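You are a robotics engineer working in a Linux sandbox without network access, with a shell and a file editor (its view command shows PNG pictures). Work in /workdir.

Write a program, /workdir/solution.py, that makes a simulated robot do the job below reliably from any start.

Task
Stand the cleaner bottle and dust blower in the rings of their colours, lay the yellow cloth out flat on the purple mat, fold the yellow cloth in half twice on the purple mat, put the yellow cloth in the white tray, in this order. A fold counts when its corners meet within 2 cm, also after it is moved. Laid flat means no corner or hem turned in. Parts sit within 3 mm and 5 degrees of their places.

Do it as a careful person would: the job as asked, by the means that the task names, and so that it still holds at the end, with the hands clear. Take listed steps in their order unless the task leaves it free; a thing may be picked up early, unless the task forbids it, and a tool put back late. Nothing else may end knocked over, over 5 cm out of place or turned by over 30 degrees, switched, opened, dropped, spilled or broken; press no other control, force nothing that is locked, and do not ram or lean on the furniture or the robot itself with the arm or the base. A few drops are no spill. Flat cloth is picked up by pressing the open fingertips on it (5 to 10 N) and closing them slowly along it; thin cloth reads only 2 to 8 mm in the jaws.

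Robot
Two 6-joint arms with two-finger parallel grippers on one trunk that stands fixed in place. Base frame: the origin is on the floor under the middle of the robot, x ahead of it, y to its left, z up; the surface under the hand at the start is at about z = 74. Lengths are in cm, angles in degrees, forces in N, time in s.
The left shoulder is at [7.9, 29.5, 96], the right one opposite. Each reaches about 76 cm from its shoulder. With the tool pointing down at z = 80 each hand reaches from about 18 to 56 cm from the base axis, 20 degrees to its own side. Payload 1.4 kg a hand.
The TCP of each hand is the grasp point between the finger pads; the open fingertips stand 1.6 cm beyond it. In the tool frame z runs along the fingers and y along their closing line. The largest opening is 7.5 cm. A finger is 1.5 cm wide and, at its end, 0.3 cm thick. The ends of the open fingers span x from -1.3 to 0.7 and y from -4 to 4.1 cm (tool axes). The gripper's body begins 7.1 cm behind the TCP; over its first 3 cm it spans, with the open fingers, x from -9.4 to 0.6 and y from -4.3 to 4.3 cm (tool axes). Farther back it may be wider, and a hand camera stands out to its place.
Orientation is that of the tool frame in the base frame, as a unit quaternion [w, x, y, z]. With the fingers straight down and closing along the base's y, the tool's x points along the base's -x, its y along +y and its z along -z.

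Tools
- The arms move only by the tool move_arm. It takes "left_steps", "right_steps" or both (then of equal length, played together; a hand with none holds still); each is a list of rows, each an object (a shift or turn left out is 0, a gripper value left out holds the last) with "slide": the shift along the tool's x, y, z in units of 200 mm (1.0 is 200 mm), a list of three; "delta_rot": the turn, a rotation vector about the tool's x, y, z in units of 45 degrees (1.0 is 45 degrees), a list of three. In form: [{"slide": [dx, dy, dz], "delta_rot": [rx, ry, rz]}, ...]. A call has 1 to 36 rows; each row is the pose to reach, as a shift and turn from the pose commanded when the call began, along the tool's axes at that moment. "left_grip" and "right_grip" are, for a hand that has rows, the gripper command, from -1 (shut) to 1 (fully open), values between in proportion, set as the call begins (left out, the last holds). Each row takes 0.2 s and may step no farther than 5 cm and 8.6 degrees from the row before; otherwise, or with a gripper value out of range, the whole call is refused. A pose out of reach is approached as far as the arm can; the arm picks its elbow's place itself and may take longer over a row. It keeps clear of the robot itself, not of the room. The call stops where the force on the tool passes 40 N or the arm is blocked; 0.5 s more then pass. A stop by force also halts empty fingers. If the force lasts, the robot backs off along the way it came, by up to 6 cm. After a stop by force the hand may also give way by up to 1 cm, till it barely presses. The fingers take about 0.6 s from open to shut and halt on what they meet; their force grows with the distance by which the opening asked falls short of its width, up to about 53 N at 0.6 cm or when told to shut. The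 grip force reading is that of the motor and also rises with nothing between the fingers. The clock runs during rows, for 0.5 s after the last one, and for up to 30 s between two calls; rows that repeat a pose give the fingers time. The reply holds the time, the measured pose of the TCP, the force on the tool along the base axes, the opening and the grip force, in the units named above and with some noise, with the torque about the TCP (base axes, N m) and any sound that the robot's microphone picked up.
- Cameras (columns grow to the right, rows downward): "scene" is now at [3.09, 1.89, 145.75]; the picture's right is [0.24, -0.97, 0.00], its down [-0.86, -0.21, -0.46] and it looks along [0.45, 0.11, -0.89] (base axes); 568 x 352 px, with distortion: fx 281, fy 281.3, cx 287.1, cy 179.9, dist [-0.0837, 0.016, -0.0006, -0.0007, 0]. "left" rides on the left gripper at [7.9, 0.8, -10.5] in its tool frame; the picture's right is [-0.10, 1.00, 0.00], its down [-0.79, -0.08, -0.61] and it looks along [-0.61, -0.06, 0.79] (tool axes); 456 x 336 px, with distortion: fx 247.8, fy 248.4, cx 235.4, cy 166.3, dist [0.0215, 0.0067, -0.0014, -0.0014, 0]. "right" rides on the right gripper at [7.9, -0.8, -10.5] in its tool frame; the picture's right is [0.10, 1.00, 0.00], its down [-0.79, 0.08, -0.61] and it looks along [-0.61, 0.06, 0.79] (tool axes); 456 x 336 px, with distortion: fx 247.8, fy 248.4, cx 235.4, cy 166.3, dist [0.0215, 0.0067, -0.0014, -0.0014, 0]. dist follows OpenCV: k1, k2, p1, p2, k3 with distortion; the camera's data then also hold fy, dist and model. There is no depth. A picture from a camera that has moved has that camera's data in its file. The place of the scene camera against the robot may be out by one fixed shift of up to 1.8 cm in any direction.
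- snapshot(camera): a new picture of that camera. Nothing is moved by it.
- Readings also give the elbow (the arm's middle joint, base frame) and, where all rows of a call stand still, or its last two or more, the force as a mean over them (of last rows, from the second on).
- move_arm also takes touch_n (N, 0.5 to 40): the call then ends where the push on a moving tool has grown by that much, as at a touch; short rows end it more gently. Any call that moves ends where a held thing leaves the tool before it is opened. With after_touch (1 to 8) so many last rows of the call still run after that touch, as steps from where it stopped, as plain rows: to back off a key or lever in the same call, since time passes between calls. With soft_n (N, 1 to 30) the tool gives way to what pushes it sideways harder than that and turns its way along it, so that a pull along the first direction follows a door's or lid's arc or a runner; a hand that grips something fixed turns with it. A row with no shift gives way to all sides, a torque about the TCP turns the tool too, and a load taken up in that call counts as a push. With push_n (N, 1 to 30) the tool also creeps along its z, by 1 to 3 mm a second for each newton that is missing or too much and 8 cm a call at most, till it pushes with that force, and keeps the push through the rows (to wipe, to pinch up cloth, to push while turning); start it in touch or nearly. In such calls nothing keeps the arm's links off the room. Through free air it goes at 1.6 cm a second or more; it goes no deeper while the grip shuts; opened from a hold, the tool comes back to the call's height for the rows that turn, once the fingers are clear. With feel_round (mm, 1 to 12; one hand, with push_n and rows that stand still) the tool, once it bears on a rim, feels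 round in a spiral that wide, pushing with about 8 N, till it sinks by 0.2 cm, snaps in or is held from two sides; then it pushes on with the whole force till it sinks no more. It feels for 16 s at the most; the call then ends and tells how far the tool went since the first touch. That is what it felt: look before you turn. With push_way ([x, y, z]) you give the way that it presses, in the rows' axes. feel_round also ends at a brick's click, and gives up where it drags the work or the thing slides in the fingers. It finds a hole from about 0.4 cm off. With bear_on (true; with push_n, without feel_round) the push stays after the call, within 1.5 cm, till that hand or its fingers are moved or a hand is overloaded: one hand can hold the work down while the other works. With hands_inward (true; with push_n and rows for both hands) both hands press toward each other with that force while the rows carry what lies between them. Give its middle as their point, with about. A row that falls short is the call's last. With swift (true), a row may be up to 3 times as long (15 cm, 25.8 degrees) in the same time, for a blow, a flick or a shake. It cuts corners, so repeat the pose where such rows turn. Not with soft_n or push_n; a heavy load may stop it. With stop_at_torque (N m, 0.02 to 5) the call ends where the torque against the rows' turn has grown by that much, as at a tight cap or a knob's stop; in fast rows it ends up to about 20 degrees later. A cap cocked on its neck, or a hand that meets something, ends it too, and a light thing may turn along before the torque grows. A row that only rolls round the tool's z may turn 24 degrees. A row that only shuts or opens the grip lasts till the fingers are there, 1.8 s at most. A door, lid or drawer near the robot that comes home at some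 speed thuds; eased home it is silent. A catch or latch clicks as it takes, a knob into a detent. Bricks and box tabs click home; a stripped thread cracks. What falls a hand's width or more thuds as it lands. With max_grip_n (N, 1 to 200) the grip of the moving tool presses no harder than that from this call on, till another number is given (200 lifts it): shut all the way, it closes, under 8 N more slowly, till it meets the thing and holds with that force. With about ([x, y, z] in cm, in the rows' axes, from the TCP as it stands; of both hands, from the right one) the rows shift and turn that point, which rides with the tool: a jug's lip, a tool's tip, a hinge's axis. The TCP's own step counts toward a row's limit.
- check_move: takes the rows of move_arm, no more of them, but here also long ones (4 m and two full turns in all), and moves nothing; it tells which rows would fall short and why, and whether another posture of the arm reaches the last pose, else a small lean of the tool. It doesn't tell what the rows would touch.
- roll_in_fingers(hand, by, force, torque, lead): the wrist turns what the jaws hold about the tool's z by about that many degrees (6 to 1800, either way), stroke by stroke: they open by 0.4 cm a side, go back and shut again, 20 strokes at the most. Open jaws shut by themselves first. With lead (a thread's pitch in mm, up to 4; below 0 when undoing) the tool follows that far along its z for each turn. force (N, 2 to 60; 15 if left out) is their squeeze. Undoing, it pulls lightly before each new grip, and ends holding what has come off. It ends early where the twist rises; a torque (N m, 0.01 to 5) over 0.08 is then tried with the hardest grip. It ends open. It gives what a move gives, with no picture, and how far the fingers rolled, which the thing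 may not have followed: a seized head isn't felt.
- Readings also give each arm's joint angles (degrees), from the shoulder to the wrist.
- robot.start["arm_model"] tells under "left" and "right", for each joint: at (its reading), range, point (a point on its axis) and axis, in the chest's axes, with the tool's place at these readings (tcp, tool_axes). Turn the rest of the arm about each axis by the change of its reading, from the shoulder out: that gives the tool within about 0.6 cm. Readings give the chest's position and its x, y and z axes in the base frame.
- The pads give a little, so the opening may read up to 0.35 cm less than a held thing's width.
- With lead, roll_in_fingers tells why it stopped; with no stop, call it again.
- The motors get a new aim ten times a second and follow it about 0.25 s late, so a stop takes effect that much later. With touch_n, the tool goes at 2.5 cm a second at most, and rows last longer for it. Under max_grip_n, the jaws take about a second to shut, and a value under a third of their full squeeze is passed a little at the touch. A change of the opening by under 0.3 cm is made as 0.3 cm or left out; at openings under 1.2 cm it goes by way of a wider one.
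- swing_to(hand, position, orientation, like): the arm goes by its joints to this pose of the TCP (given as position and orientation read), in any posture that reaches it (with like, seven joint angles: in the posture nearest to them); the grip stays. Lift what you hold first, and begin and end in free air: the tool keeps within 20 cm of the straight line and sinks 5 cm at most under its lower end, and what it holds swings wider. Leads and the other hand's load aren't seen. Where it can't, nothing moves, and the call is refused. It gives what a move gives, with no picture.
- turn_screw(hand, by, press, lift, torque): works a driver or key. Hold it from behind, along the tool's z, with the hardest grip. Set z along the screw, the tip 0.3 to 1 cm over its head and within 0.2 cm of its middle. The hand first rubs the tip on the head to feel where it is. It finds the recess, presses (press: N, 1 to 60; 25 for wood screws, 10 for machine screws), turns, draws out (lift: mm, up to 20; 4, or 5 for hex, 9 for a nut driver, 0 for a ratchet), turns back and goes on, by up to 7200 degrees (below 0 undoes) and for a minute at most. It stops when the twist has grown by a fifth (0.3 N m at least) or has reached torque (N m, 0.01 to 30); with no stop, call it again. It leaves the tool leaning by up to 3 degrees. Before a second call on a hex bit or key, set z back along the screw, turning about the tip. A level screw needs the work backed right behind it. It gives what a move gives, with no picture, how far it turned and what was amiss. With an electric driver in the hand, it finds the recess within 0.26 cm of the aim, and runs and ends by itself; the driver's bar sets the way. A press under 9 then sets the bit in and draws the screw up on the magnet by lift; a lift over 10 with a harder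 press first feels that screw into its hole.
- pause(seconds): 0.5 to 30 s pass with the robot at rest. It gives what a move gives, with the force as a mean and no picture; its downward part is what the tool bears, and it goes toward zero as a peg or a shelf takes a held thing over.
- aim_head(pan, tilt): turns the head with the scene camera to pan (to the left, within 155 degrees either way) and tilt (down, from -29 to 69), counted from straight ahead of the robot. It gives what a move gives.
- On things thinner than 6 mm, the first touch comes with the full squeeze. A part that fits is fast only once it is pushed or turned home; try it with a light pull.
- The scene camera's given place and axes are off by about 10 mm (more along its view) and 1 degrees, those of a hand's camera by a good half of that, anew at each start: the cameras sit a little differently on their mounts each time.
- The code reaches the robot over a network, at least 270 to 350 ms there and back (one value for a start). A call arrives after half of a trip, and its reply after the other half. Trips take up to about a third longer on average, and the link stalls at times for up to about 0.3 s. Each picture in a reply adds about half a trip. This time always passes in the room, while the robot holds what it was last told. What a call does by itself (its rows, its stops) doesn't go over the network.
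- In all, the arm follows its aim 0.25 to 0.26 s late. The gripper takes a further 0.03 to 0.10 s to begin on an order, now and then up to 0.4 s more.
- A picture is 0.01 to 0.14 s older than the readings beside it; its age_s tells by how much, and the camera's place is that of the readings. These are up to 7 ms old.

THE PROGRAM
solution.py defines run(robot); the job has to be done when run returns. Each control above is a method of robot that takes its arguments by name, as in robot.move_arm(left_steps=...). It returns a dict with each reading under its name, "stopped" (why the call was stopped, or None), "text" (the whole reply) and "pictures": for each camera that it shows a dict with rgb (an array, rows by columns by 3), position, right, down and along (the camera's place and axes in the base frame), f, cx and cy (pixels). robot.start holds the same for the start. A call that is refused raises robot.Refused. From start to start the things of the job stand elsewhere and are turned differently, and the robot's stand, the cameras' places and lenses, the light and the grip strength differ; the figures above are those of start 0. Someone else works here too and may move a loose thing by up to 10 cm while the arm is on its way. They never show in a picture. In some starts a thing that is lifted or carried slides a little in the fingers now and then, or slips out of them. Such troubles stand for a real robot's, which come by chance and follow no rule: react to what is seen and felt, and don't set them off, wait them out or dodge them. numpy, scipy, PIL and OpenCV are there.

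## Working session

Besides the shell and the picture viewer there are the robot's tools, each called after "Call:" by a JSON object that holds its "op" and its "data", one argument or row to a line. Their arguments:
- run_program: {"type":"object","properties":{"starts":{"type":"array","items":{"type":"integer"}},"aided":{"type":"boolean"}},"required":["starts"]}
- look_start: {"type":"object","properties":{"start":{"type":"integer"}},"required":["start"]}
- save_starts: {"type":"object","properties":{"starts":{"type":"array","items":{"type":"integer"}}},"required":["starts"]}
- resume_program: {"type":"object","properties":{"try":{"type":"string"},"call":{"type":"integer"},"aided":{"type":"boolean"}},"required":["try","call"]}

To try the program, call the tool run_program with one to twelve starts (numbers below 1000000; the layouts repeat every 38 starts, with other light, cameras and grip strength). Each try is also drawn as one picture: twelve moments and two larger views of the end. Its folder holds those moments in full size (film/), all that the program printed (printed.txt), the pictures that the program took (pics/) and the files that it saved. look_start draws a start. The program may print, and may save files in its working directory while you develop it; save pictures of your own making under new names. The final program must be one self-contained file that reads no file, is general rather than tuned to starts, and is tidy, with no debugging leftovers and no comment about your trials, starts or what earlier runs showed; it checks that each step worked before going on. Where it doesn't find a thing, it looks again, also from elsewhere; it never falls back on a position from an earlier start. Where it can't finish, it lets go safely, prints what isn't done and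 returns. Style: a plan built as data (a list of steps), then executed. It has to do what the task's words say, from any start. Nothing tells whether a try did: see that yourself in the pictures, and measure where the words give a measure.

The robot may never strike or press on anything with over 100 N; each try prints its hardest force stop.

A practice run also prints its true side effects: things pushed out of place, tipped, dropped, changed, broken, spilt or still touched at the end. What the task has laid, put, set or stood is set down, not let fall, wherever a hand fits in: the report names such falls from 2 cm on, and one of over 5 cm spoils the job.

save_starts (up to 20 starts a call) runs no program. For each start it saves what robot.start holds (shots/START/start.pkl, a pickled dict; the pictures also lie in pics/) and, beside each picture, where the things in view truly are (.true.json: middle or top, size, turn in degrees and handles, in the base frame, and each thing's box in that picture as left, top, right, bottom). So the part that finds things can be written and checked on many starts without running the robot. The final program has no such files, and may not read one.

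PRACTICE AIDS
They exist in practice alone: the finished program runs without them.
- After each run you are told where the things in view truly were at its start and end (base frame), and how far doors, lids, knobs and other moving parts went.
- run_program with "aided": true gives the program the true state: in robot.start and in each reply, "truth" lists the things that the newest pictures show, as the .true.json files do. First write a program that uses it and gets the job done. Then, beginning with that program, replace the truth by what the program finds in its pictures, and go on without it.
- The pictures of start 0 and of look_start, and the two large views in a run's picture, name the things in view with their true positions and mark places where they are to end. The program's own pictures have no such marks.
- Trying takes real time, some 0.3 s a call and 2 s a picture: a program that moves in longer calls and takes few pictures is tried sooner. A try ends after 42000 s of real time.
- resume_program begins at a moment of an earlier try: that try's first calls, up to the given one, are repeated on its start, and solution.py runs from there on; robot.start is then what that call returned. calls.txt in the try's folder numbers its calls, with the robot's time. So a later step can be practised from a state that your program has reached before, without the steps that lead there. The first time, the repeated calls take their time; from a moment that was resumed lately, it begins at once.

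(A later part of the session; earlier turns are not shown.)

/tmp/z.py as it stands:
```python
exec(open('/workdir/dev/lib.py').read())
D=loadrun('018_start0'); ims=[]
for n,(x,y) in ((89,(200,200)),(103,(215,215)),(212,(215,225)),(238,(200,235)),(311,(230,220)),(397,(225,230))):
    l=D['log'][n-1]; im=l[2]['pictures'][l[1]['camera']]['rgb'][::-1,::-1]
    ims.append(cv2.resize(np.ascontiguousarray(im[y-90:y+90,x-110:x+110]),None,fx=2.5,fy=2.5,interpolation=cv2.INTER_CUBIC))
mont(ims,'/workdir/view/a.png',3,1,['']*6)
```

```bash
cd /workdir && cat dev/b.sh dev/e99.py dev/e31.py; cat dev/hooks.py; cat dev/y.py
```

```text
#!/bin/bash
cd /workdir; cat src/*.py dev/hooks.py dev/x.py dev/y.py ${2:+dev/$2.py} dev/$1.py > solution.py; python -m py_compile solution.py && echo built
def go(robot):
    w = resumed(robot, '141_start%d/stood' % start_number()); d = Folder(w)
    IDX.update(eval(next(l for l in open('/workdir/runs/141_start%d/dbg.txt' % start_number()) if 'corners {' in l).split('corners')[1]))
    d.fold_twice(); save_state(w, 'packet')
run = guarded(go)
SETBACKS = 1; ROUNDS = 9
def _saved(name):
    def f(s, r, *a): save_state(s.worker, '%s%d' % (name, len(LOG)))
    return f
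after(Folder, 'fold_once', _saved('strip')); after(Folder, 'fold_twice', _saved('packet'))
after(Spreader, 'lay_roughly', lambda s, r: TAG.__setitem__(0, 'rough'))
after(Spreader, 'trail', lambda s, r: TAG.__setitem__(0, 'trail'))
after(Spreader, 'lay', lambda s, r, *a: TAG.__setitem__(0, 'zed'))
after(Spreader, 'stretch', lambda s, r, *a: TAG.__setitem__(0, 'stretched'))
after(Spreader, 'smooth', lambda s, r, *a: TAG.__setitem__(0, 'smoothed'))
_spread = Spreader.spread
def spread(s):
    try: _spread(s)
    except Trouble: s.is_flat(s.survey_bench()); raise
Spreader.spread = spread
run = guarded(whole)
SETBACKS = 0

def _cap(s, *a):
    if isinstance(s, Spreader) and now() > CAP[0] and not CAP[1:]: CAP.append(1); raise Trouble('time cap')
CAP = [590]
before(Spreader, 'lay_by_hem', _cap); before(Spreader, 'open_out', _cap); before(Spreader, 'trail', _cap)


import pickle, time, sys, os
TAGS = []; TAG = [None]; WORK = []
LOG = []
OUT = open('dbg.txt', 'w')
np.set_printoptions(suppress=True, linewidth=220, precision=2)
def dbg(*a): print('[%d]' % len(LOG), *a, file=OUT, flush=True)
_call = Rig.call
def _logged(self, name, **kw):
    t0 = time.time()
    r = _call(self, name, **kw)
    LOG.append((name, {k: (v if not k.endswith('_steps') else len(v)) for k, v in kw.items()}, {k: v for k, v in r.items() if k != 'text'}, time.time() - t0))
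    if name == 'snapshot':
        f = sys._getframe(1); names = []
        while f and len(names) < 1:
            if f.f_code.co_name not in ('look', 'sheet', 'overview', 'g', 'call', '<lambda>'): names.append(f.f_code.co_name)
            f = f.f_back
        TAGS.append((TAG[0] or names[0], len(LOG))); TAG[0] = None
        c = next((t for t in r.get('truth', []) if 'cloth' in t['name']), None)
        if c and kw['camera'] == 'scene' and WORK and WORK[0].tray and WORK[1:]: dbg('  <%s>' % TAGS[-1][0], cloth_text(c))
    for k, v in r.items():
        if 'out of reach' in k: dbg('   REACH', k[:10], v[:120])
    if r.get('stopped') and not (kw.get('touch_n') and 'as much as was asked' in r['stopped']): dbg('   STOPPED', r['stopped'][:150])
    return r
Rig.call = _logged
def truth(robot, key, top=False):
    for r in [l[2] for l in LOG[::-1]] + [robot.start]:
        for t in r.get('truth', []):
            if key in t['name'] and ('top' in t) == top: return t
def dump(robot, extra=None):
    os.makedirs('img', exist_ok=True)
    for n, l in enumerate(LOG):
        for c, pic in l[2].get('pictures', {}).items():
            name = 'img/%d%s.png' % (n + 1, c); cv2.imwrite(name, np.asarray(pic['rgb'])[..., ::-1]); pic['rgb'] = name
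    pickle.dump(dict(start=robot.start, log=LOG, extra=extra), open('log.pkl', 'wb'))
def short(v):
    if isinstance(v, Shape): return v.name
    if isinstance(v, View): return '<%s>' % getattr(v, 'name', '')
    if isinstance(v, np.ndarray):
        if v.shape == (3, 3): return 'R(z=%s)' % v[:, 2].round(2)
        return str(v.round(2)) if v.size < 13 else '<%s>' % (v.shape,)
    if isinstance(v, (tuple, list)): return '(' + ', '.join(short(x) for x in v[:6]) + ')'
    if isinstance(v, dict): return '{' + ', '.join(f'{short(k)}: {short(x)}' for k, x in v.items()) + '}'
    if isinstance(v, (float, np.floating)): return '%.2f' % v
    return str(v)[:40]
def trace(cls, *names, args=False):
    for name in names:
        def make(f, name):
            def g(self, *a, **k):
                t0 = time.process_time(); r = f(self, *a, **k)
                dbg(name, short(a) if args else '', '->', short(r), '(%.1fs)' % (time.process_time() - t0) if time.process_time() - t0 > 1 else ''); return r
            return g
        setattr(cls, name, make(getattr(cls, name), name))
def save_state(w, name):
    sv = w.survey
    pickle.dump(dict(state=sv.state, prior=sv.prior, mounts=sv.mounts, tray=w.tray, poses={t.name: p for t, p in w.poses.items()}, told={h: a.told for h, a in w.arms.items()},
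                     start={k: v for k, v in w.rig.robot.start.items() if k in ('arm_model', 'chest position')}, call=len(LOG)), open(name + '.pkl', 'wb'))
    dbg('saved', name)
def load_state(robot, path):
    S = pickle.load(open('/workdir/runs/' + path + '.pkl', 'rb'))
    robot.start.update(S['start'])
    w = Worker(robot); sv = w.survey; sv.state, sv.prior, sv.mounts, w.tray = S['state'], S['prior'], S['mounts'], S['tray']
    for t in RINGS:
        if t.name in S['poses']: w.poses[t] = S['poses'][t.name]
    for h, a in w.arms.items(): a.offsets = sv.state[sv.PARTS[h]][:6]; a.told = S['told'][h]
    return w
def now(): return next((l[2]['t'] for l in LOG[::-1] if 't' in l[2]), 0)
def own(C):
    w = WORK[0]; tm = truth(w.rig.robot, 'mat', True); C = np.array(C, float)
    return at(w.survey.from_mat((C[:, :2] - tm['top'][:2]) @ turn([0, 0, 45 * round(w.survey.mat_yaw / 45)])[:2, :2]), C[:, 2] - 74) if tm else C
def cloth_text(c):
    C = own(c['own_corners'])
    return 't=%.0f open %.2f top %.1f ' % (now(), c['lies_open'], c['top_z'] - 74) + ' '.join('(%.1f %.1f %.1f)' % tuple(p) for p in C) + ' sides ' + str(length(C - np.roll(C, -1, 0)).round(1))
def peek(tag, cam='scene'):
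    TAG[0] = tag; return WORK[0].survey.look(cam)
def after(cls, name, f):
    old = getattr(cls, name)
    def g(self, *a, **k):
        r = old(self, *a, **k); f(self, r, *a, **k); return r
    setattr(cls, name, g)
def before(cls, name, f):
    old = getattr(cls, name)
    def g(self, *a, **k):
        f(self, *a, **k); return old(self, *a, **k)
    setattr(cls, name, g)
def start_number(): return int(os.getcwd().split('start')[-1])
def watch_margin(w, ways, **k):
    for h, way in ways.items():
        rows = in_steps([w.tips(h)], zip(way), 4, 20); m = [w.margin(h, [w.reaching(h, r[0])]) for r in rows]
        if min(m) < 0.3: dbg('   margin', h, '%.1f' % min(m), 'at', rows[int(np.argmin(m))][0][0])
before(Worker, 'sweep', watch_margin)
def corners_now(d, tag='c'):
    peek(tag); return true_cloth()[0]
IDX = {}
def hands_text(d): return ' '.join('%s %s gap %.2f' % (h, (d.fingertips(h) - UP * d.worker.table).round(2), d.arms[h].gap) for h in HANDS)
def name_corners(d):
    C = d.on_bench(true_cloth()[0]); m = C.mean(0)
    for k, p in enumerate(C): IDX['TB'[int(p[0] > m[0])] + 'RL'[int(p[1] > m[1])]] = k
    dbg('corners', IDX)
def layers(tag):
    C = true_cloth()[0]
    if C is None or len(IDX) < 4: return
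    P = {n: C[k, :2] for n, k in IDX.items()}; left = unit(P['BL'] - P['BR']); A = np.c_[-left_of(left), left]
    dbg('>> %s L %s R %s lens T %.1f B %.1f z %s' % (tag, (P['TL'] - P['BL']) @ A, (P['TR'] - P['BR']) @ A, length(P['TL'] - P['TR']), length(P['BL'] - P['BR']), C[[IDX[n] for n in ('TL', 'BL', 'TR', 'BR')], 2]))
    return P, A
def packet(tag, way):
    C = true_cloth()[0]
    if C is None or len(IDX) < 4: return
    C = C[[IDX[n] for n in ('TL', 'BL', 'BR', 'TR')]]; Q = (C - C[0] * [1, 1, 0]) @ turn([0, 0, way]) * [-1, 1, 1]
    dbg('>> %s max %.2f' % (tag, length(C[:, None] - C).max()), ' '.join('(%.1f %.1f %.1f)' % tuple(p) for p in Q))
def _middle(s, r, hand, place, inward, axes):
    C = true_cloth()[0]; t = ''
    if C is not None:
        K = C[np.argsort((C[:, :2] - place) @ inward)]; K = K[:2] if length(K[0] - K[3]) > 34 and abs((K[0] - K[3])[:2] @ inward) > 20 else K
        t = 'true along %.2f' % ((K[:, :2].mean(0) - place) @ left_of(inward))
    dbg('   middle', hand, 'along %.2f in %.2f' % ((r - place) @ left_of(inward), (r - place) @ inward), t)
after(Folder, 'middle_of', _middle)
_lying2 = Folder.lying
def lying(s, way, depth, width, leeway, what):
    try: return _lying2(s, way, depth, width, leeway, what)
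    finally:
        if what == 'flat' and true_cloth()[0] is not None: name_corners(s)
        elif what == 'folded': layers('strip')
        elif what == 'folded twice': packet('PACKET', s.survey.mat_yaw + SECOND_WAY)
Folder.lying = lying
after(Folder, 'in_compartment', lambda s, r: packet('TRAY', s.worker.tray[1] + 90))
def _pressed(s, r, points, axes, *a):
    if isinstance(s, Folder): dbg('   pressed', *['%s off %s h %.2f' % (h, (s.fingertips(h)[:2] - p) @ axes[h][:2, :2], s.height(h)) for h, p in points.items()])
after(Draper, 'press', _pressed)
def _heels(s, hand, point, axes, *a):
    f = sys._getframe(2).f_locals
    if 'miss' in f: dbg('   hem miss %.2f' % f['miss'], 'PUSH' if a[1:] else '')
before(Folder, 'press_heels', _heels)
def _notch(s, r, camera='scene', *a):
    f = sys._getframe(2).f_locals
    if 'heel' in f:
        try: dbg('   notch %.2f sides' % (r.edge_offset(f['heel'][:2] + 3 * f['inward'], f['inward'], 5, 1.5, 0) + 3), np.array([r.edge_offset(f['heel'][:2] + k * left_of(f['inward']), f['inward'], 3) for k in (4.5, -4.5)]))
        except Setback: pass
after(Folder, 'sheet', _notch)
def _ridge(s, r, hands, openings, *a):
    if PEEKS and openings[-1] == RIDGE[-1]: peek('tent', 'left'); peek('tent', 'right'); peek('tented'); layers('tented')
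after(Folder, 'gather', _ridge)
def corner_view(s, hand, quad, tag, base=0):
    try:
        p = quad.corners[3] + 4 * unit(quad.middle - quad.corners[3])
        s.hover({hand: p}, {hand: facing(bearing(quad.middle - p), 12)}, 6 + base, JAWS); peek(tag, hand)
    except Setback: pass
def _tray_view(s, r):
    if PEEKS: corner_view(s, 'left', Quad(Sheet(s.worker.overview(), s.survey, TRAY_FLOOR + 0.4), s.worker.tray[1] + 90), 'corner', 0.5)
after(Folder, 'in_compartment', _tray_view)
def _carried(s, r, ways, **k):
    if not (isinstance(s, Folder) and PEEKS): return
    caller = sys._getframe(2).f_code.co_name
    if caller == 'fold':
        f = sys._getframe(2).f_locals; peek('carried')
        if f['tilt']: packet('carried', bearing(f['way']))
        else: layers('carried')
        dbg('     ', hands_text(s))
    else: peek('drawn'); packet('drawn', s.worker.tray[1] + 90)
after(Draper, 'carry', _carried)
def _scooped(s, r, q):
    if PEEKS: peek('scooped', 'left'); packet('scooped', bearing(q.ahead))
after(Folder, 'scoop', _scooped)
def _layers(s, h):
    dbg('   layers', h, 'gap', s.arms[h].gap, 'h %.2f' % s.height(h))
    if PEEKS: peek('layers', h); layers('pinched ' + h)
after(Folder, 'take_ridge', lambda s, r, *a: [_layers(s, h) for h in HANDS])
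def _held(s, ahead, end, way, tilt):
    if PEEKS and not tilt: peek('pinched', 'left'); peek('pinched', 'right'); dbg('   held', *[ends_text(s, h, ahead) for h in HANDS])
before(Folder, 'fold', _held)
```

```bash
cd /workdir && cat dev/x.py; cat dev/z.py; cat dev/k11.py; cat dev/mock.py; cat dev/tv.py
```

```text
import traceback
def true_cloth():
    c = next((t for t in LOG[-1][2].get('truth', []) if 'cloth' in t['name']), None)
    return (own(c['own_corners']), c) if c else (None, None)
def gaps_text(kind, way=None):
    C, c = true_cloth()
    if C is None: return ''
    C = C @ turn([0, 0, bearing(way) if way is not None else WORK[0].survey.mat_yaw + (FIRST_WAY if kind == 1 else SECOND_WAY - 90)])
    D = length(C[:, None] - C[None])
    if kind == 1:
        pairs = min((((0, 1), (2, 3)), ((0, 3), (1, 2))), key=lambda p: max(D[q] for q in p))
        out = []
        for a, b in sorted(pairs, key=lambda q: -C[q[0], 1]):
            if C[a, 2] < C[b, 2]: a, b = b, a
            out.append('%.2f (%.1f %.1f %.1f)' % (D[a, b], *(C[a] - C[b])))
        return 'max %.2f  L %s R %s' % (max(D[q] for q in pairs), *out)
    m = C.mean(0) * [1, 1, 0]
    return 'max %.2f ' % D.max() + ' '.join('(%.1f %.1f %.1f)' % tuple(p - m) for p in C[np.argsort(-C[:, 2])])
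def quad_text(s, q):
    t = 'ang %s tipsides %s ' % (q.angles.round(), length(q.tips - np.roll(q.tips, -1, 0)).round(1)) + 'sides %s ragged %.1f blunt %s mid %s yaw %.0f' % (q.sides.round(1), q.ragged, q.blunt.round(1), s.on_bench(q.middle).round(1), bearing(q.ahead) - s.survey.mat_yaw)
    return t
_sb = Setback.__init__
def _setback(self, *a):
    f = sys._getframe(1); names = []
    while f and len(names) < 4: names.append(f.f_code.co_name); f = f.f_back
    dbg('  !! SETBACK', *a, '<'.join(names)); Exception.__init__(self, *a)
Setback.__init__ = _setback
def _init(s, r, robot):
    if not WORK: WORK.append(s)
after(Worker, '__init__', _init)
def _stood(s, r, thing):
    dbg('== stood', thing.name, 't=%.0f' % now())
    if thing is BLOWER: WORK.append(1); save_state(s.worker, 'stood')
after(Stander, 'stand', _stood)
def announce(cls, *names):
    for n in names: before(cls, n, lambda s, *a, n=n, **k: dbg('-- %s' % n, short([x for x in a if isinstance(x, (float, int, str))]), 't=%.0f' % now()))
announce(Spreader, 'trail', 'fetch', 'lay', 'lay_roughly', 'open_out')
announce(Draper, 'put_down')
announce(Folder, 'fold_once', 'fold_twice', 'draw_into_tray')
after(Draper, 'pinch', lambda s, r, points, axes, *a, **k: dbg('   pinched', ' '.join('%s %s yaw %.0f lean %.0f gap %.2f' % (h, s.on_bench(p).round(1), wrap(bearing(axes[h][:2, 1]) - 90), math.degrees(math.acos(min(1, -axes[h][2, 2]))), s.arms[h].gap) for h, p in points.items())))
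def _flat(s, r, sheet):
    q = Quad(sheet, s.survey.mat_yaw); dbg('   flat?', r, 'share %.2f' % sheet.share, quad_text(s, q))
    if r: dbg('== FLAT t=%.0f' % now(), cloth_text(true_cloth()[1]) if true_cloth()[1] else ''); save_state(s.worker, 'flat')
after(Spreader, 'is_flat', _flat)
after(Spreader, 'hems_of', lambda s, r, sheet: dbg('   hems', ' '.join('%.1f:%s-%s' % (f, s.on_bench(sheet.points[a]).round(), s.on_bench(sheet.points[b]).round()) for f, w, (a, b) in r[:3])))
_lying = Folder.lying
def lying(s, way, depth, width, leeway, what):
    caller = sys._getframe(1).f_code.co_name
    TAG[0] = what.replace(' ', '_'); sb = s.survey_bench
    def spy():
        sheet = sb(); dbg('   lying', what, quad_text(s, Quad(sheet, s.survey.mat_yaw + way)))
        return sheet
    s.survey_bench = spy
    try: return _lying(s, way, depth, width, leeway, what)
    finally: del s.survey_bench
Folder.lying = lying
after(Folder, 'in_compartment', lambda s, r: dbg('== TRAY', r, gaps_text(2), 't=%.0f' % now()))
PEEKS = [True]
def ends_text(s, hand, along):
    C = true_cloth()[0]
    if C is None: return ''
    D = length(C[:, :2] - s.fingertips(hand)[:2]); side = (C[:, :2] - s.fingertips(hand)[:2]) @ along
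    return '%s gap %.2f +%s -%s' % (hand, s.arms[hand].gap, D[side > 0].round(1), D[side < 0].round(1))
def _fold(s, ahead, end, way, tilt):
    if PEEKS: peek('pinched'); dbg('   held', *[ends_text(s, h, ahead) for h in HANDS])
def resumed(robot, state):
    w = load_state(robot, state); WORK.append(1); open('state.txt', 'w').write(state)
    for a in w.arms.values(): a.told = a.read; a.adrift = True
    w.rig.move({h: a.goal for h, a in w.arms.items()})
    return w
def run_number(): return int(os.getcwd().split('/')[-1].split('_')[0])
whole = run
def guarded(f):
    def run(robot):
        try: f(robot)
        except (Trouble, Setback) as e: dbg('TROUBLE', e); peek('trouble')
        except Exception: dbg('CRASH', traceback.format_exc())
        finally: dbg('== END t=%.0f' % now()); dump(robot, TAGS)
    return run


after(Folder, 'hem_misses', lambda s, r, *a: dbg('   misses L %.2f R %.2f' % (r['left'], r['right'])))
after(Folder, 'scoop', lambda s, r, q: dbg('   scooped gap', s.arms['left'].gap, 'tips in %.1f' % ((q.corners[1:3].mean(0) - s.fingertips('left')[:2]) @ q.ahead), 'h %.1f' % s.height('left')))
before(Draper, 'slide', lambda s, shifts, *a, **k: dbg('   slide', *['%s %s by %s' % (h, s.on_bench(s.fingertips(h)).round(), v.round(1)) for h, v in shifts.items()]))
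for _n in ('stretch', 'smooth'):
    after(Spreader, _n, lambda s, r, q, place, n=_n: dbg('-- %s' % n, place, 'done' if r else 'NOT REACHED', 't=%.0f' % now()))
def true_thing(thing): return next((t for t in LOG[-1][2].get('truth', []) + LOG[-2][2].get('truth', []) if thing.name in t['name']), None)
def _sight(s, r, hand, thing, hold, spot=None):
    t = true_thing(thing); tm = truth(s.rig.robot, 'mat', True); txt = 'sh %s miss %.2f P %s' % (np.round(s.last[0], 2), s.last[1], s.pitches)
    if r:
        foot, frame = s.held_pose(hand, r[0]); A = turn([0, 0, bearing(s.worker.arms[hand].pose[1][:, 1]) - 90])
        txt += ' hold %s tilt %s' % (r[0][0].round(1), np.degrees((frame[:, 2] @ A)[:2]).round())
        if spot is not None: txt += ' off %s' % ((foot - r[1]) @ A)
        if spot is not None and t and tm: txt += ' ERR %s' % ((foot + frame[:, 2] * thing.height / 2 - r[1] - (np.array(t['centre']) - tm['top'] - [-1.6, 43.3 if thing is BOTTLE else 33.3, .4])) @ A)
    dbg('   sight', txt, 'true tilt', t and t['tilt'])
after(Stander, 'sight', _sight)
after(Stander, 'stands', lambda s, r, v, t: dbg('   stands', v.name, r, np.round(s.last, 2)))
after(Stander, 'locate', lambda s, r, t, *a: dbg('-- locate', t.name, (s.poses[t][0] + s.poses[t][1][:, 2] * t.height / 2).round(1), s.poses[t][1][:, 2], 'true', {k: v for k, v in (truth(s.rig.robot, t.name) or {}).items() if k in ('centre', 'tilt')}, 't=%.0f' % now()))
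after(Stander, 'pick', lambda s, r, h, t, g: dbg('-- pick', h, short(r)))
after(Stander, 'set_down', lambda s, r, h, t, hold, spot, ring: dbg('-- set_down ring', ring, r[0]))
after(Stander, 'lower', lambda s, r, *a: dbg('   lower %.2f' % r))
# draw in stages, and a stroke of the top layer by the truth
_carry1 = Draper.carry
def carry(s, ways, **k):
    if sys._getframe(1).f_code.co_name != 'draw_into_tray':
        if sys._getframe(1).f_code.co_name == 'fold':
            f = sys._getframe(1).f_locals; PEEKS.clear(); _carry1(s, ways, **k); PEEKS.append(1); apart(s); peek('carried')
            return packet('carried', bearing(f['way'])) if f['tilt'] else layers('carried')
        PEEKS.clear(); _carry1(s, ways, **k); PEEKS.append(1); peek('taut', 'left'); return apart(s)
    for row in ways['left']: _carry1(s, {'left': [row]}, step=k['step'])
Folder.carry = carry
def apart(s): dbg('   apart told %.2f is %.2f' % (length(s.place_of('left') - s.place_of('right')), length((s.fingertips('left') - s.fingertips('right'))[:2])), hands_text(s))
__name__='x'; exec(open('/workdir/dev/k9.py').read())
for way in (50,65):
 for mid in ((42,5),(46,5),(42,-3)):
  a=heading(way); C=np.array(mid)+8.85*a
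  print('way',way,'mid',mid)
  for name,L in [('out%d'%l,facing(way,-l)) for l in (20,30,40)]+[('in%d'%l,facing(way+180,l)) for l in (10,20,30,40)]:
    out=[]
    for hh,s in ((6,9),(6,11),(3,11),(0.5,16)):
        pl=pose_of(C-1.3*a-(hh>3)*a,hh,L); row=[]
        for lean in (34,45):
            pr=pose_of(C-s*a,3 if hh==3 else .7,facing(way,lean)); row.append('%.1f'%room_between(w.arms['left'].balls(pl),w.arms['right'].balls(pr)))
        out.append('h%g s%g slack %.0f room %s'%(hh,s,w.arms['left'].slack(pl),'/'.join(row)))
    print('  ',name,' | '.join(out))
# kinematic stand-in for the robot with a painted cloth: finds crashes and tight spots in the cloth steps
exec(open('/workdir/dev/lib.py').read())
class Mock:
    class Refused(Exception): pass
    def __init__(s,n):
        s.start,s.T=start(n); s.pose={h:Arm(h,s.start).read for h in HANDS}; s.gap={h:7.5 for h in HANDS}; s.t=0; s.poly=None
        s.mount={}
        for h in HANDS:
            v=View(s.start['pictures'][h]); s.mount[h]=((v.position-s.pose[h][0])@s.pose[h][1], s.pose[h][1].T@v.axes)
    def reply(s):
        r={'stopped':None,'t':s.t}
        for h in HANDS:
            x,y,z,w=Rotation.from_matrix(s.pose[h][1]).as_quat(); r.update({h+'_position':s.pose[h][0],h+'_orientation':[w,x,y,z],h+'_finger_gap':s.gap[h],h+'_ft_force':[0,0,0]})
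        return r
    def move_arm(s,**k):
        w=s.w; rows={}
        for h in HANDS:
            if h+'_steps' in k:
                p,a=w.arms[h].told; rows[h]=[(p+a@np.array(r.get('slide',[0,0,0]))*20,a@turn(np.array(r.get('delta_rot',[0,0,0]))*45)) for r in k[h+'_steps']]
                if h+'_grip' in k: s.gap[h]=max(.25,(k[h+'_grip']+1)*3.75)
        n=len(next(iter(rows.values()))); s.t+=n*.2+.9
        import sys; f=sys._getframe(1); names=[]
        while f: names.append(f.f_code.co_name); f=f.f_back
        name='<'.join(x for x in names if x not in('call','move','sweep','carry','<module>','travel','run_all'))
        worst={}
        for i in range(n):
            for h in rows: s.pose[h]=rows[h][i]
            room=room_between(*[w.arms[h].balls(s.pose[h]) for h in HANDS]); worst['room']=min(worst.get('room',(99,)),(room-4,i))
            for h in rows:
                b=hand_balls(s.gap[h]); pts=s.pose[h][0]+b[:,:3]@s.pose[h][1].T
                worst[h+' free']=min(worst.get(h+' free',(99,)),((w.free_space(pts,None)-b[:,3]).min()-1,i))
                worst[h+' table']=min(worst.get(h+' table',(99,)),((pts[:,2]-74-b[:,3])[b[:,2]<-3].min(),i))
                worst[h+' slack']=min(worst.get(h+' slack',(99,)),(w.arms[h].slack(s.pose[h])/4-.5,i))
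        bad={k:'%.1f@%d/%d'%(v[0],v[1],n) for k,v in worst.items() if v[0]<0}
        if bad: print('    ',name,bad)
        if 'push_n' in k:
            for h in rows: p,a=s.pose[h]; s.pose[h]=at(p,74-TIP*a[2,2]+abs(a[2,1])*(s.gap[h]/2+.3)),a
        return s.reply()
    def aim_head(s,**k): return s.reply()
    def snapshot(s,camera):
        pic=dict(s.start['pictures'][camera])
        if camera in HANDS:
            p,a=s.pose[camera]; pos,ax=p+a@s.mount[camera][0],a@s.mount[camera][1]
        else: pos=np.array(pic['position']); ax=turn([0,0,bearing(s.w.survey.from_mat([0,3]))])@turn([0,60,0])@np.array([[0,0,1],[-1,0,0],[0,-1,0.]])
        pic.update(position=pos,right=ax[:,0],down=ax[:,1],along=ax[:,2]); v=View(pic)
        im=np.zeros(pic['rgb'].shape,np.uint8); im[:]=(100,60,170)
        P=s.poly() if callable(s.poly) else s.poly
        P=np.vstack([np.linspace(a,b,30) for a,b in zip(P,np.roll(P,-1,0))]); P=at(P,74.2); P=P[(P-pos)@ax[:,2]>3]
        cv2.fillPoly(im,[np.round(v.project(P)*8).astype(np.int32)],(200,160,20),cv2.LINE_AA,3); pic['rgb']=im
        return dict(s.reply(),pictures={camera:pic})
def run_all(n):
    r=Mock(n); w=r.w=Worker(r); T=r.T; yaw=-45 if n==14 else 0
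    w.survey.state[33:36]=*T['mat_top']['top'][:2],yaw
    tr=T.get('tray') or T.get('tray_top'); w.tray=(np.array((tr.get('centre') or tr['top'])[:2]),yaw); w.locate_tray=lambda v:True
    for t in RINGS: w.poses[t]=w.in_tray(RING_SPOTS[t]),np.eye(3)
    print('start',n,'mat',w.survey.mat_middle,'tray',w.survey.to_mat(w.tray[0]))
    for h in HANDS: r.pose[h]=w.parked(h); w.arms[h].take(r.reply()); w.arms[h].told=w.arms[h].read
    d=Spreader(w); f=Folder(w); r.poly=np.array([[30,-10],[40,-10],[40,0],[30,0.]]); d.survey_bench()
    print('   reach',d.within_reach(),[round(float(length(d.spot(45,g*SIDE/2)-w.arms[h].linkage.base))) for h,g in SIGN.items()])
    box=lambda x0,x1,y0,y1: np.array([d.spot(*p) for p in ((x0,y0),(x1,y0),(x1,y1),(x0,y1))])
    def step(name,fn):
        try: t=r.t; fn(); print('  ',name,'ok %.0fs'%(r.t-t))
        except Setback as e: print('  ',name,'SETBACK',e); d.put_down(); f.put_down()
    def hook(obj,name,poly):
        old=getattr(obj,name)
        def g(*a,**k): x=old(*a,**k); r.poly=poly; return x
        setattr(obj,name,g)
    def rect(c,way,dp,wd): return np.array([c+x*dp/2*heading(yaw+way)+y*wd/2*heading(yaw+way+90) for x,y in ((-1,-1),(1,-1),(1,1),(-1,1))])
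    if 'S' in MODE:
        r.poly=np.array([w.survey.from_mat(p) for p in ((-20,-42),(-3,-40),(0,-28),(-18,-26))])
        hook(d,'trail',lambda:np.array([d.place_of('right')+x*unit(d.spot(38,14)-d.place_of('right') if n!=28 else heading(130))+y*left_of(heading(90 if n!=28 else 130)) for x,y in ((-3,0),(30,-10),(46,0),(30,10))]) if not hasattr(d,'_k') else d._k)
        old_trail=d.trail
        def trail():
            old_trail(); r.poly=r.poly()
        d.trail=trail
        shapes=[rect(d.spot(45,0),-10,33,35),np.array([d.spot(*p) for p in ((30,-12),(63,-17),(60,12),(45,14))])]; old_rough=d.lay_roughly
        def rough(): old_rough(); r.poly=shapes.pop() if len(shapes)>1 else shapes[0]
        d.lay_roughly=rough; hook(d,'lay',rect(d.spot(45,0),0,26,35))
        step('open_out',lambda:d.open_out(d.survey_bench(),0))
        for rot in (0,-25):
            for way in (-1,1):
                r.poly=rect(d.spot(45,0),rot,35,35)
                step('lay %d %d'%(rot,way),lambda:d.lay_by_hem(d.survey_bench(),[-way]*3) or print('   no hem'))
    if 'M' in MODE:
        r.poly=rect(d.spot(45,0),0,35,35)
        for name,places in (('stretch',(NEAR,FAR,LEFT,RIGHT)),('smooth',range(4))):
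            for place in places: step('%s %s'%(name,place),lambda:getattr(d,name)(Quad(d.survey_bench(),0),place) or print('   not reached'))
    if 'F' in MODE:
        r.poly=rect(d.spot(45,0),0,35.4,35.4); print('   flat',d.is_flat(d.survey_bench()))
        old=f.fold
        def fold(ahead,end,way,tilt):
            old(ahead,end,way,tilt); r.poly=rect(end-7.6*way,bearing(way)-yaw,17.7,35.4 if tilt==0 else 17.7)
        f.fold=fold; hm=f.hem_misses; answers=[0,-1,1]
        def misses(*a): hm(*a); return dict.fromkeys(HANDS,answers.pop())
        f.hem_misses=misses; eo=Sheet.edge_offset; Sheet.edge_offset=lambda s,p,i,r,*a: 1 if r==5 else eo(s,p,i,r,*a)
        step('fold1',f.fold_once); step('fold2',f.fold_twice)
        hook(f,'scoop',rect(w.in_tray(CLOTH_SPOT)[:2],0,17.7,17.7)); step('tray',f.draw_into_tray)
    if 'T' in MODE:
        r.poly=rect(w.in_tray(CLOTH_SPOT)[:2],0,17.7,17.7); step('fetch',lambda:d.open_out(d.survey_bench(),0))
    w.park()
MODE=sys.argv[1]
for n in sys.argv[2:]: run_all(int(n))
# usage: tv.py [xscale] [ccols] run[:n,n] ... [tags]: rectified top views (scene) and hand pictures
exec(open('/workdir/dev/rp.py').read())
scale=1;cols=6;MARK=False;W=24;runs=[];filt=[];K=6.5
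for a in sys.argv[1:]:
    if a[0]=='x' and a[1] in '.0123': scale=float(a[1:])
    elif a[0]=='c' and a[1:].isdigit(): cols=int(a[1:])
    elif a=='mark': MARK=True
    elif a[0]=='w' and a[1:].isdigit(): W=int(a[1:])
    elif '_start' in a: runs.append(a)
    else: filt.append(a)
ims=[];labs=[]
for spec in runs:
    run,_,ns=spec.partition(':'); p=f'/workdir/runs/{run}/state.txt'
    w,D=worker_of(run,open(p).read() if os.path.exists(p) else run+'/stood'); L=D['log']
    for tag,n in D['extra']:
        c=L[n-1][1]['camera']
        if ns:
            if str(n) not in ns.split(','): continue
        elif filt and not any((f==tag+':'+c or f==tag or (f.endswith('*') and tag.startswith(f[:-1])) or f==':'+c) for f in filt): continue
        v=view_at(w,D,n); N=int(48*K*scale)
        if c=='scene':
            R=turn([0,0,w.survey.mat_yaw])[:2,:2]; u=np.linspace(W,-W,N); g=np.stack(np.meshgrid(u,u,indexing='ij'),-1)@R.T+R@[46.5,0]+[0,0]
            yl=np.argwhere(v.colour('yellow'))[:,::-1]; P=v.on_plane(yl,w.table)[:,:2]; P=P[(np.abs(w.survey.to_mat(P))<[35,50]).all(1)]
            if len(P)>100: g=g-R@[46.5,0]+np.round((np.percentile(P,1,0)+np.percentile(P,99,0))/2)
            im=cv2.remap(v.rgb,v.project(at(g,w.table+.2)).astype(np.float32),None,cv2.INTER_CUBIC)
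            T=L[n-1][2].get('truth',[]); cl=next((t for t in T if 'cloth' in t['name']),None); tm=next((t for l in [D['start']]+[x[2] for x in L] for t in l.get('truth',[]) if 'mat' in t['name'] and 'top' in t),None)
            if MARK and cl:
                for C in np.array(cl['own_corners']):
                    p=at(C[:2]-tm['top'][:2]+w.survey.mat_middle,C[2]-74+w.table); xy=v.on_plane(v.project(p[None]),w.table+.2)[0,:2]; r,cc=(W-(xy-g.mean((0,1)))@R)/(2*W)*N
                    cv2.circle(im,(int(cc),int(r)),4,(255,0,0) if C[2]>74.25 else (0,0,255),1)
        else: im=cv2.resize(np.ascontiguousarray(v.rgb[::-1,::-1][:,60:396]),(N,N),interpolation=cv2.INTER_AREA)
        im=np.clip(im*(215/max(np.percentile(im[...,0],95),60)),0,255).astype(np.uint8)
        ims.append(im); labs.append(f'{run.replace("_start"," s")} {n} {tag}')
mont(ims,'/workdir/view/a.png',cols,1,labs)
```

```bash
cd /workdir && sed -n '/saved strip/,$p' runs/144_start17/dbg.txt | cut -c1-220; echo; sed -n '/saved strip/,$p' runs/144_start19/dbg.txt | cut -c1-220
```

```text
[245] saved strip245
[245] -- fold_twice () t=520
[247]   <folded> t=524 open 0.51 top 1.4 (50.4 -13.1 0.1) (23.7 10.3 0.1) (23.7 10.5 0.2) (50.1 -12.3 0.3) sides [35.4  0.2 34.8  0.9]
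[247]    lying folded ang [105. 102. 100. 101.] tipsides [17.  35.2 17.1 35.5] sides [17.7 35.9 17.5 35.9] ragged 0.5 blunt [0.8 0.2 0.3 0.3] mid [42.6  5.3] yaw 49
[247] >> strip L [0.15 0.13] R [0.41 0.75] lens T 34.8 B 35.4 z [0.2 0.1 0.3 0.1]
[249]    middle left along 0.38 in -0.28 true along 0.16
[254]    pressed left off [-0.01 -0.03] h 0.12
[256]    middle right along 0.83 in -0.14 true along 0.43
[261]    pressed right off [-0.16  0.09] h 0.27
[263]    notch 2.31 sides [0.66 0.18]
[269]   <tented> t=556 open 0.48 top 2.6 (47.9 -12.6 0.1) (24.4 8.5 0.1) (24.3 8.8 0.2) (47.9 -11.7 0.3) sides [31.5  0.3 31.2  0.9]
[269] >> tented L [0.16 0.27] R [0.67 0.6 ] lens T 31.2 B 31.5 z [0.2 0.1 0.3 0.1]
[281]    layers left gap 0.29 h 0.09
[282] >> pinched left L [0.09 0.21] R [0.64 0.79] lens T 28.1 B 28.7 z [0.2 0.1 0.3 0.1]
[282]    layers right gap 0.39 h 0.34
[283] >> pinched right L [0.09 0.21] R [0.64 0.79] lens T 28.1 B 28.7 z [0.2 0.1 0.3 0.1]
[285]    apart told 15.16 is 15.67 left [48.11 11.43  0.29] gap 0.29 right [37.85 -0.42  1.11] gap 0.39
[286]    apart told 16.76 is 16.37 left [63.5  -0.35 21.28] gap 0.26 right [ 54.07 -13.73  21.6 ] gap 0.39
[287]   <carried> t=587 open 0.06 top 24.6 (53.2 -13.9 6.7) (52.1 -13.7 7.0) (51.6 -14.6 7.6) (54.7 -15.5 8.5) sides [1.2 1.2 3.4 2.8]
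[287] >> carried max 3.53 (-0.0 0.0 7.6) (-0.1 -1.0 7.0) (0.9 -1.5 6.7) (3.1 -1.2 8.5)
[288]    apart told 16.76 is 16.66 left [45.87 12.54  1.13] gap 0.26 right [36.03 -0.91  1.67] gap 0.39
[289]   <carried> t=595 open 0.25 top 4.2 (47.3 -10.6 0.1) (46.8 -10.1 0.1) (46.1 -10.1 0.1) (46.7 -10.2 0.4) sides [0.7 0.7 0.7 0.8]
[289] >> carried max 1.30 (-0.0 0.0 0.1) (0.6 -0.4 0.1) (1.3 -0.3 0.1) (0.5 -0.3 0.4)
[294]   <folded_twice> t=604 open 0.26 top 1.8 (47.3 -10.6 0.1) (46.8 -10.1 0.1) (46.1 -10.1 0.1) (46.7 -10.2 0.4) sides [0.7 0.7 0.7 0.8]
[294]    lying folded twice ang [ 99.  99. 106. 120.] tipsides [17.2 17.3 16.9 17. ] sides [17.8 17.5 17.8 18.1] ragged 0.7 blunt [0.3 0.2 0.5 1. ] mid [46.3  1.7] yaw 141
[294] >> PACKET max 1.30 (-0.0 0.0 0.1) (0.6 -0.4 0.1) (1.3 -0.3 0.1) (0.5 -0.3 0.4)
[294] saved packet294
[294] -- draw_into_tray () t=604
[295]   <folded_twice> t=604 open 0.26 top 1.8 (47.3 -10.6 0.1) (46.8 -10.1 0.1) (46.1 -10.1 0.1) (46.7 -10.2 0.4) sides [0.7 0.7 0.7 0.8]
[295]    lying folded twice ang [ 99.  99. 106. 119.] tipsides [17.2 17.3 16.9 17.1] sides [17.8 17.5 17.9 18.1] ragged 0.6 blunt [0.3 0.2 0.5 1. ] mid [46.3  1.7] yaw 141
[295] >> PACKET max 1.30 (-0.0 0.0 0.1) (0.6 -0.4 0.1) (1.3 -0.3 0.1) (0.5 -0.3 0.4)
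[300]    pressed left off [-0.08 -0.1 ] h 1.08
[300]    slide left [39.  7.] by [ 2.5 -2.1]
[303]    scooped gap 1.04 tips in 3.0 h 0.6
[304] >> scooped max 1.30 (-0.0 0.0 0.1) (0.6 -0.4 0.1) (1.2 -0.4 0.1) (0.6 -0.4 0.4)
[306]   <drawn> t=624 open 0.25 top 3.9 (42.3 -7.4 0.4) (42.9 -7.8 0.2) (42.3 -7.7 0.1) (41.5 -6.5 0.5) sides [0.7 0.6 1.5 1.2]
[306] >> drawn max 1.93 (-0.0 0.0 0.1) (0.1 -0.6 0.2) (-0.3 0.0 0.4) (-1.2 0.8 0.5)
[306]    margin left -0.9 at [35.87 22.89 79.03]
[308]   <drawn> t=628 open 0.24 top 6.6 (32.0 7.4 0.4) (32.4 6.8 0.2) (31.8 7.1 0.1) (31.6 8.5 0.6) sides [0.7 0.7 1.5 1.2]
[308] >> drawn max 1.92 (-0.0 0.0 0.1) (0.3 -0.6 0.2) (-0.3 -0.2 0.4) (-1.4 0.2 0.6)
[308]    margin left -0.5 at [35.9  26.39 79.28]
[310]   <drawn> t=630 open 0.24 top 7.1 (29.5 15.4 0.4) (29.7 14.7 0.2) (29.3 15.1 0.1) (29.3 16.5 0.6) sides [0.8 0.6 1.5 1.1]
[310] >> drawn max 1.89 (-0.0 0.0 0.1) (0.4 -0.4 0.2) (-0.3 -0.2 0.4) (-1.4 -0.0 0.6)
[312]   <drawn> t=634 open 0.23 top 6.0 (27.8 27.1 1.8) (28.0 27.2 0.5) (27.7 27.4 0.4) (27.8 27.7 2.9) sides [1.3 0.4 2.5 1.3]
[312] >> drawn max 2.52 (-0.0 0.0 0.4) (0.2 -0.3 0.5) (0.3 -0.1 1.8) (-0.3 -0.1 2.9)
[312]    margin left -1.3 at [36.07 48.55 76.43]
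[314]   <drawn> t=636 open 0.26 top 3.9 (27.8 33.7 0.8) (28.1 33.1 0.6) (27.8 33.3 0.5) (28.0 35.1 0.9) sides [0.7 0.4 1.9 1.4]
[314] >> drawn max 2.02 (-0.0 0.0 0.5) (0.2 -0.3 0.6) (-0.4 -0.0 0.8) (-1.8 -0.2 0.9)
[315]    margin left -0.3 at [36.08 49.95 78.13]
[319]   <in_compartment> t=644 open 0.27 top 2.3 (27.9 33.7 0.8) (28.1 33.0 0.6) (27.8 33.3 0.5) (28.0 35.1 0.9) sides [0.8 0.4 1.9 1.4]
[319] == TRAY True max 2.12 (1.1 0.7 0.9) (-0.1 -0.0 0.8) (-0.5 -0.6 0.6) (-0.5 -0.1 0.5) t=644
[319] >> TRAY max 2.12 (-0.0 0.0 0.5) (0.3 -0.3 0.6) (-0.4 -0.1 0.8) (-1.8 -0.2 0.9)
[320]   <_tray_view> t=644 open 0.27 top 2.3 (27.9 33.7 0.8) (28.1 33.0 0.6) (27.8 33.3 0.5) (28.0 35.1 0.9) sides [0.8 0.4 1.9 1.4]
[323] == END t=652

[304] saved strip304
[304] -- fold_twice () t=640
[306]   <folded> t=644 open 0.52 top 1.3 (51.0 -12.6 0.1) (23.3 9.9 0.5) (23.9 9.9 0.5) (51.6 -12.2 1.0) sides [35.7  0.6 35.4  1.2]
[306]    lying folded ang [111. 110.  99. 102.] tipsides [17.1 35.1 17.1 35.3] sides [17.6 36.  17.7 35.6] ragged 0.4 blunt [0.7 0.5 0.3 0.4] mid [43.  1.] yaw 50
[306] >> strip L [ 0.38 -0.46] R [ 0.69 -0.21] lens T 35.4 B 35.7 z [0.5 0.5 1.  0.1]
[308]    middle left along -0.28 in 0.13 true along -0.01
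[313]    pressed left off [ 0.17 -0.17] h -0.02
[315]    middle right along 0.34 in -0.09 true along 0.22
[320]    pressed right off [0.01 0.04] h 0.20
[322]    notch 2.12 sides [1.05 0.96]
[324]    STOPPED stopped in row 2 (right hand): the held thing left the tool; the commanded pose is now the measured one
[328]   <tented> t=677 open 0.51 top 1.3 (49.7 -12.4 0.1) (23.4 9.7 0.6) (23.9 9.8 0.5) (50.6 -12.1 0.9) sides [34.3  0.5 34.5  1.2]
[328] >> tented L [ 0.4  -0.32] R [ 0.81 -0.49] lens T 34.5 B 34.3 z [0.5 0.6 0.9 0.1]
[340]    layers left gap 0.8 h -0.04
[341] >> pinched left L [-0.13 -1.05] R [0.06 1.13] lens T 32.5 B 34.7 z [0.4 0.7 0.9 0.1]
[341]    layers right gap 0.15 h 0.57
[342] >> pinched right L [-0.13 -1.05] R [0.06 1.13] lens T 32.5 B 34.7 z [0.4 0.7 0.9 0.1]
[344]    apart told 15.07 is 15.03 left [47.68 11.35  0.26] gap 0.23 right [38.03 -0.18  1.46] gap 0.15
[345]    apart told 16.67 is 16.02 left [63.47  0.53 20.94] gap 0.23 right [ 54.43 -12.7   21.84] gap 0.15
[346]   <carried> t=715 open 0.10 top 23.1 (57.7 -8.4 0.6) (58.9 1.9 0.4) (54.2 -13.4 5.5) (54.8 -13.4 5.9) sides [10.4 16.9  0.7  7.9]
[346] >> carried max 16.86 (-0.0 0.0 5.5) (-4.8 -15.3 0.4) (0.1 -6.2 0.6) (0.5 -0.3 5.9)
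[347]    apart told 16.67 is 15.99 left [45.83 13.08  1.27] gap 0.23 right [36.38  0.19  1.94] gap 0.15
[348]   <carried> t=722 open 0.32 top 3.0 (56.0 -6.6 0.1) (58.8 1.9 0.1) (48.6 -9.7 0.3) (48.6 -9.6 0.6) sides [ 9.  15.5  0.3  8.1]
[348] >> carried max 15.51 (-0.0 0.0 0.3) (1.9 -15.4 0.1) (4.4 -6.8 0.1) (-0.1 -0.1 0.6)
[353]   <folded_twice> t=732 open 0.33 top 3.0 (56.0 -6.6 0.1) (58.8 1.8 0.1) (48.6 -9.7 0.3) (48.6 -9.6 0.6) sides [ 8.9 15.4  0.3  8.1]
[353]    lying folded twice ang [105. 123. 102. 104.] tipsides [18.4 17.3 16.8 23.6] sides [21.4 17.2 17.1 25.2] ragged 3.9 blunt [2.3 0.2 0.6 0.3] mid [49. -1.] yaw 137
[353]   !! SETBACK the yellow cloth does not lie folded twice on the mat lying<lying<lying<fold_twice
[353] >> PACKET max 15.43 (-0.0 0.0 0.3) (2.0 -15.3 0.1) (4.4 -6.8 0.1) (-0.1 -0.1 0.6)
[353] -- put_down () t=732
[353] == END t=732
```

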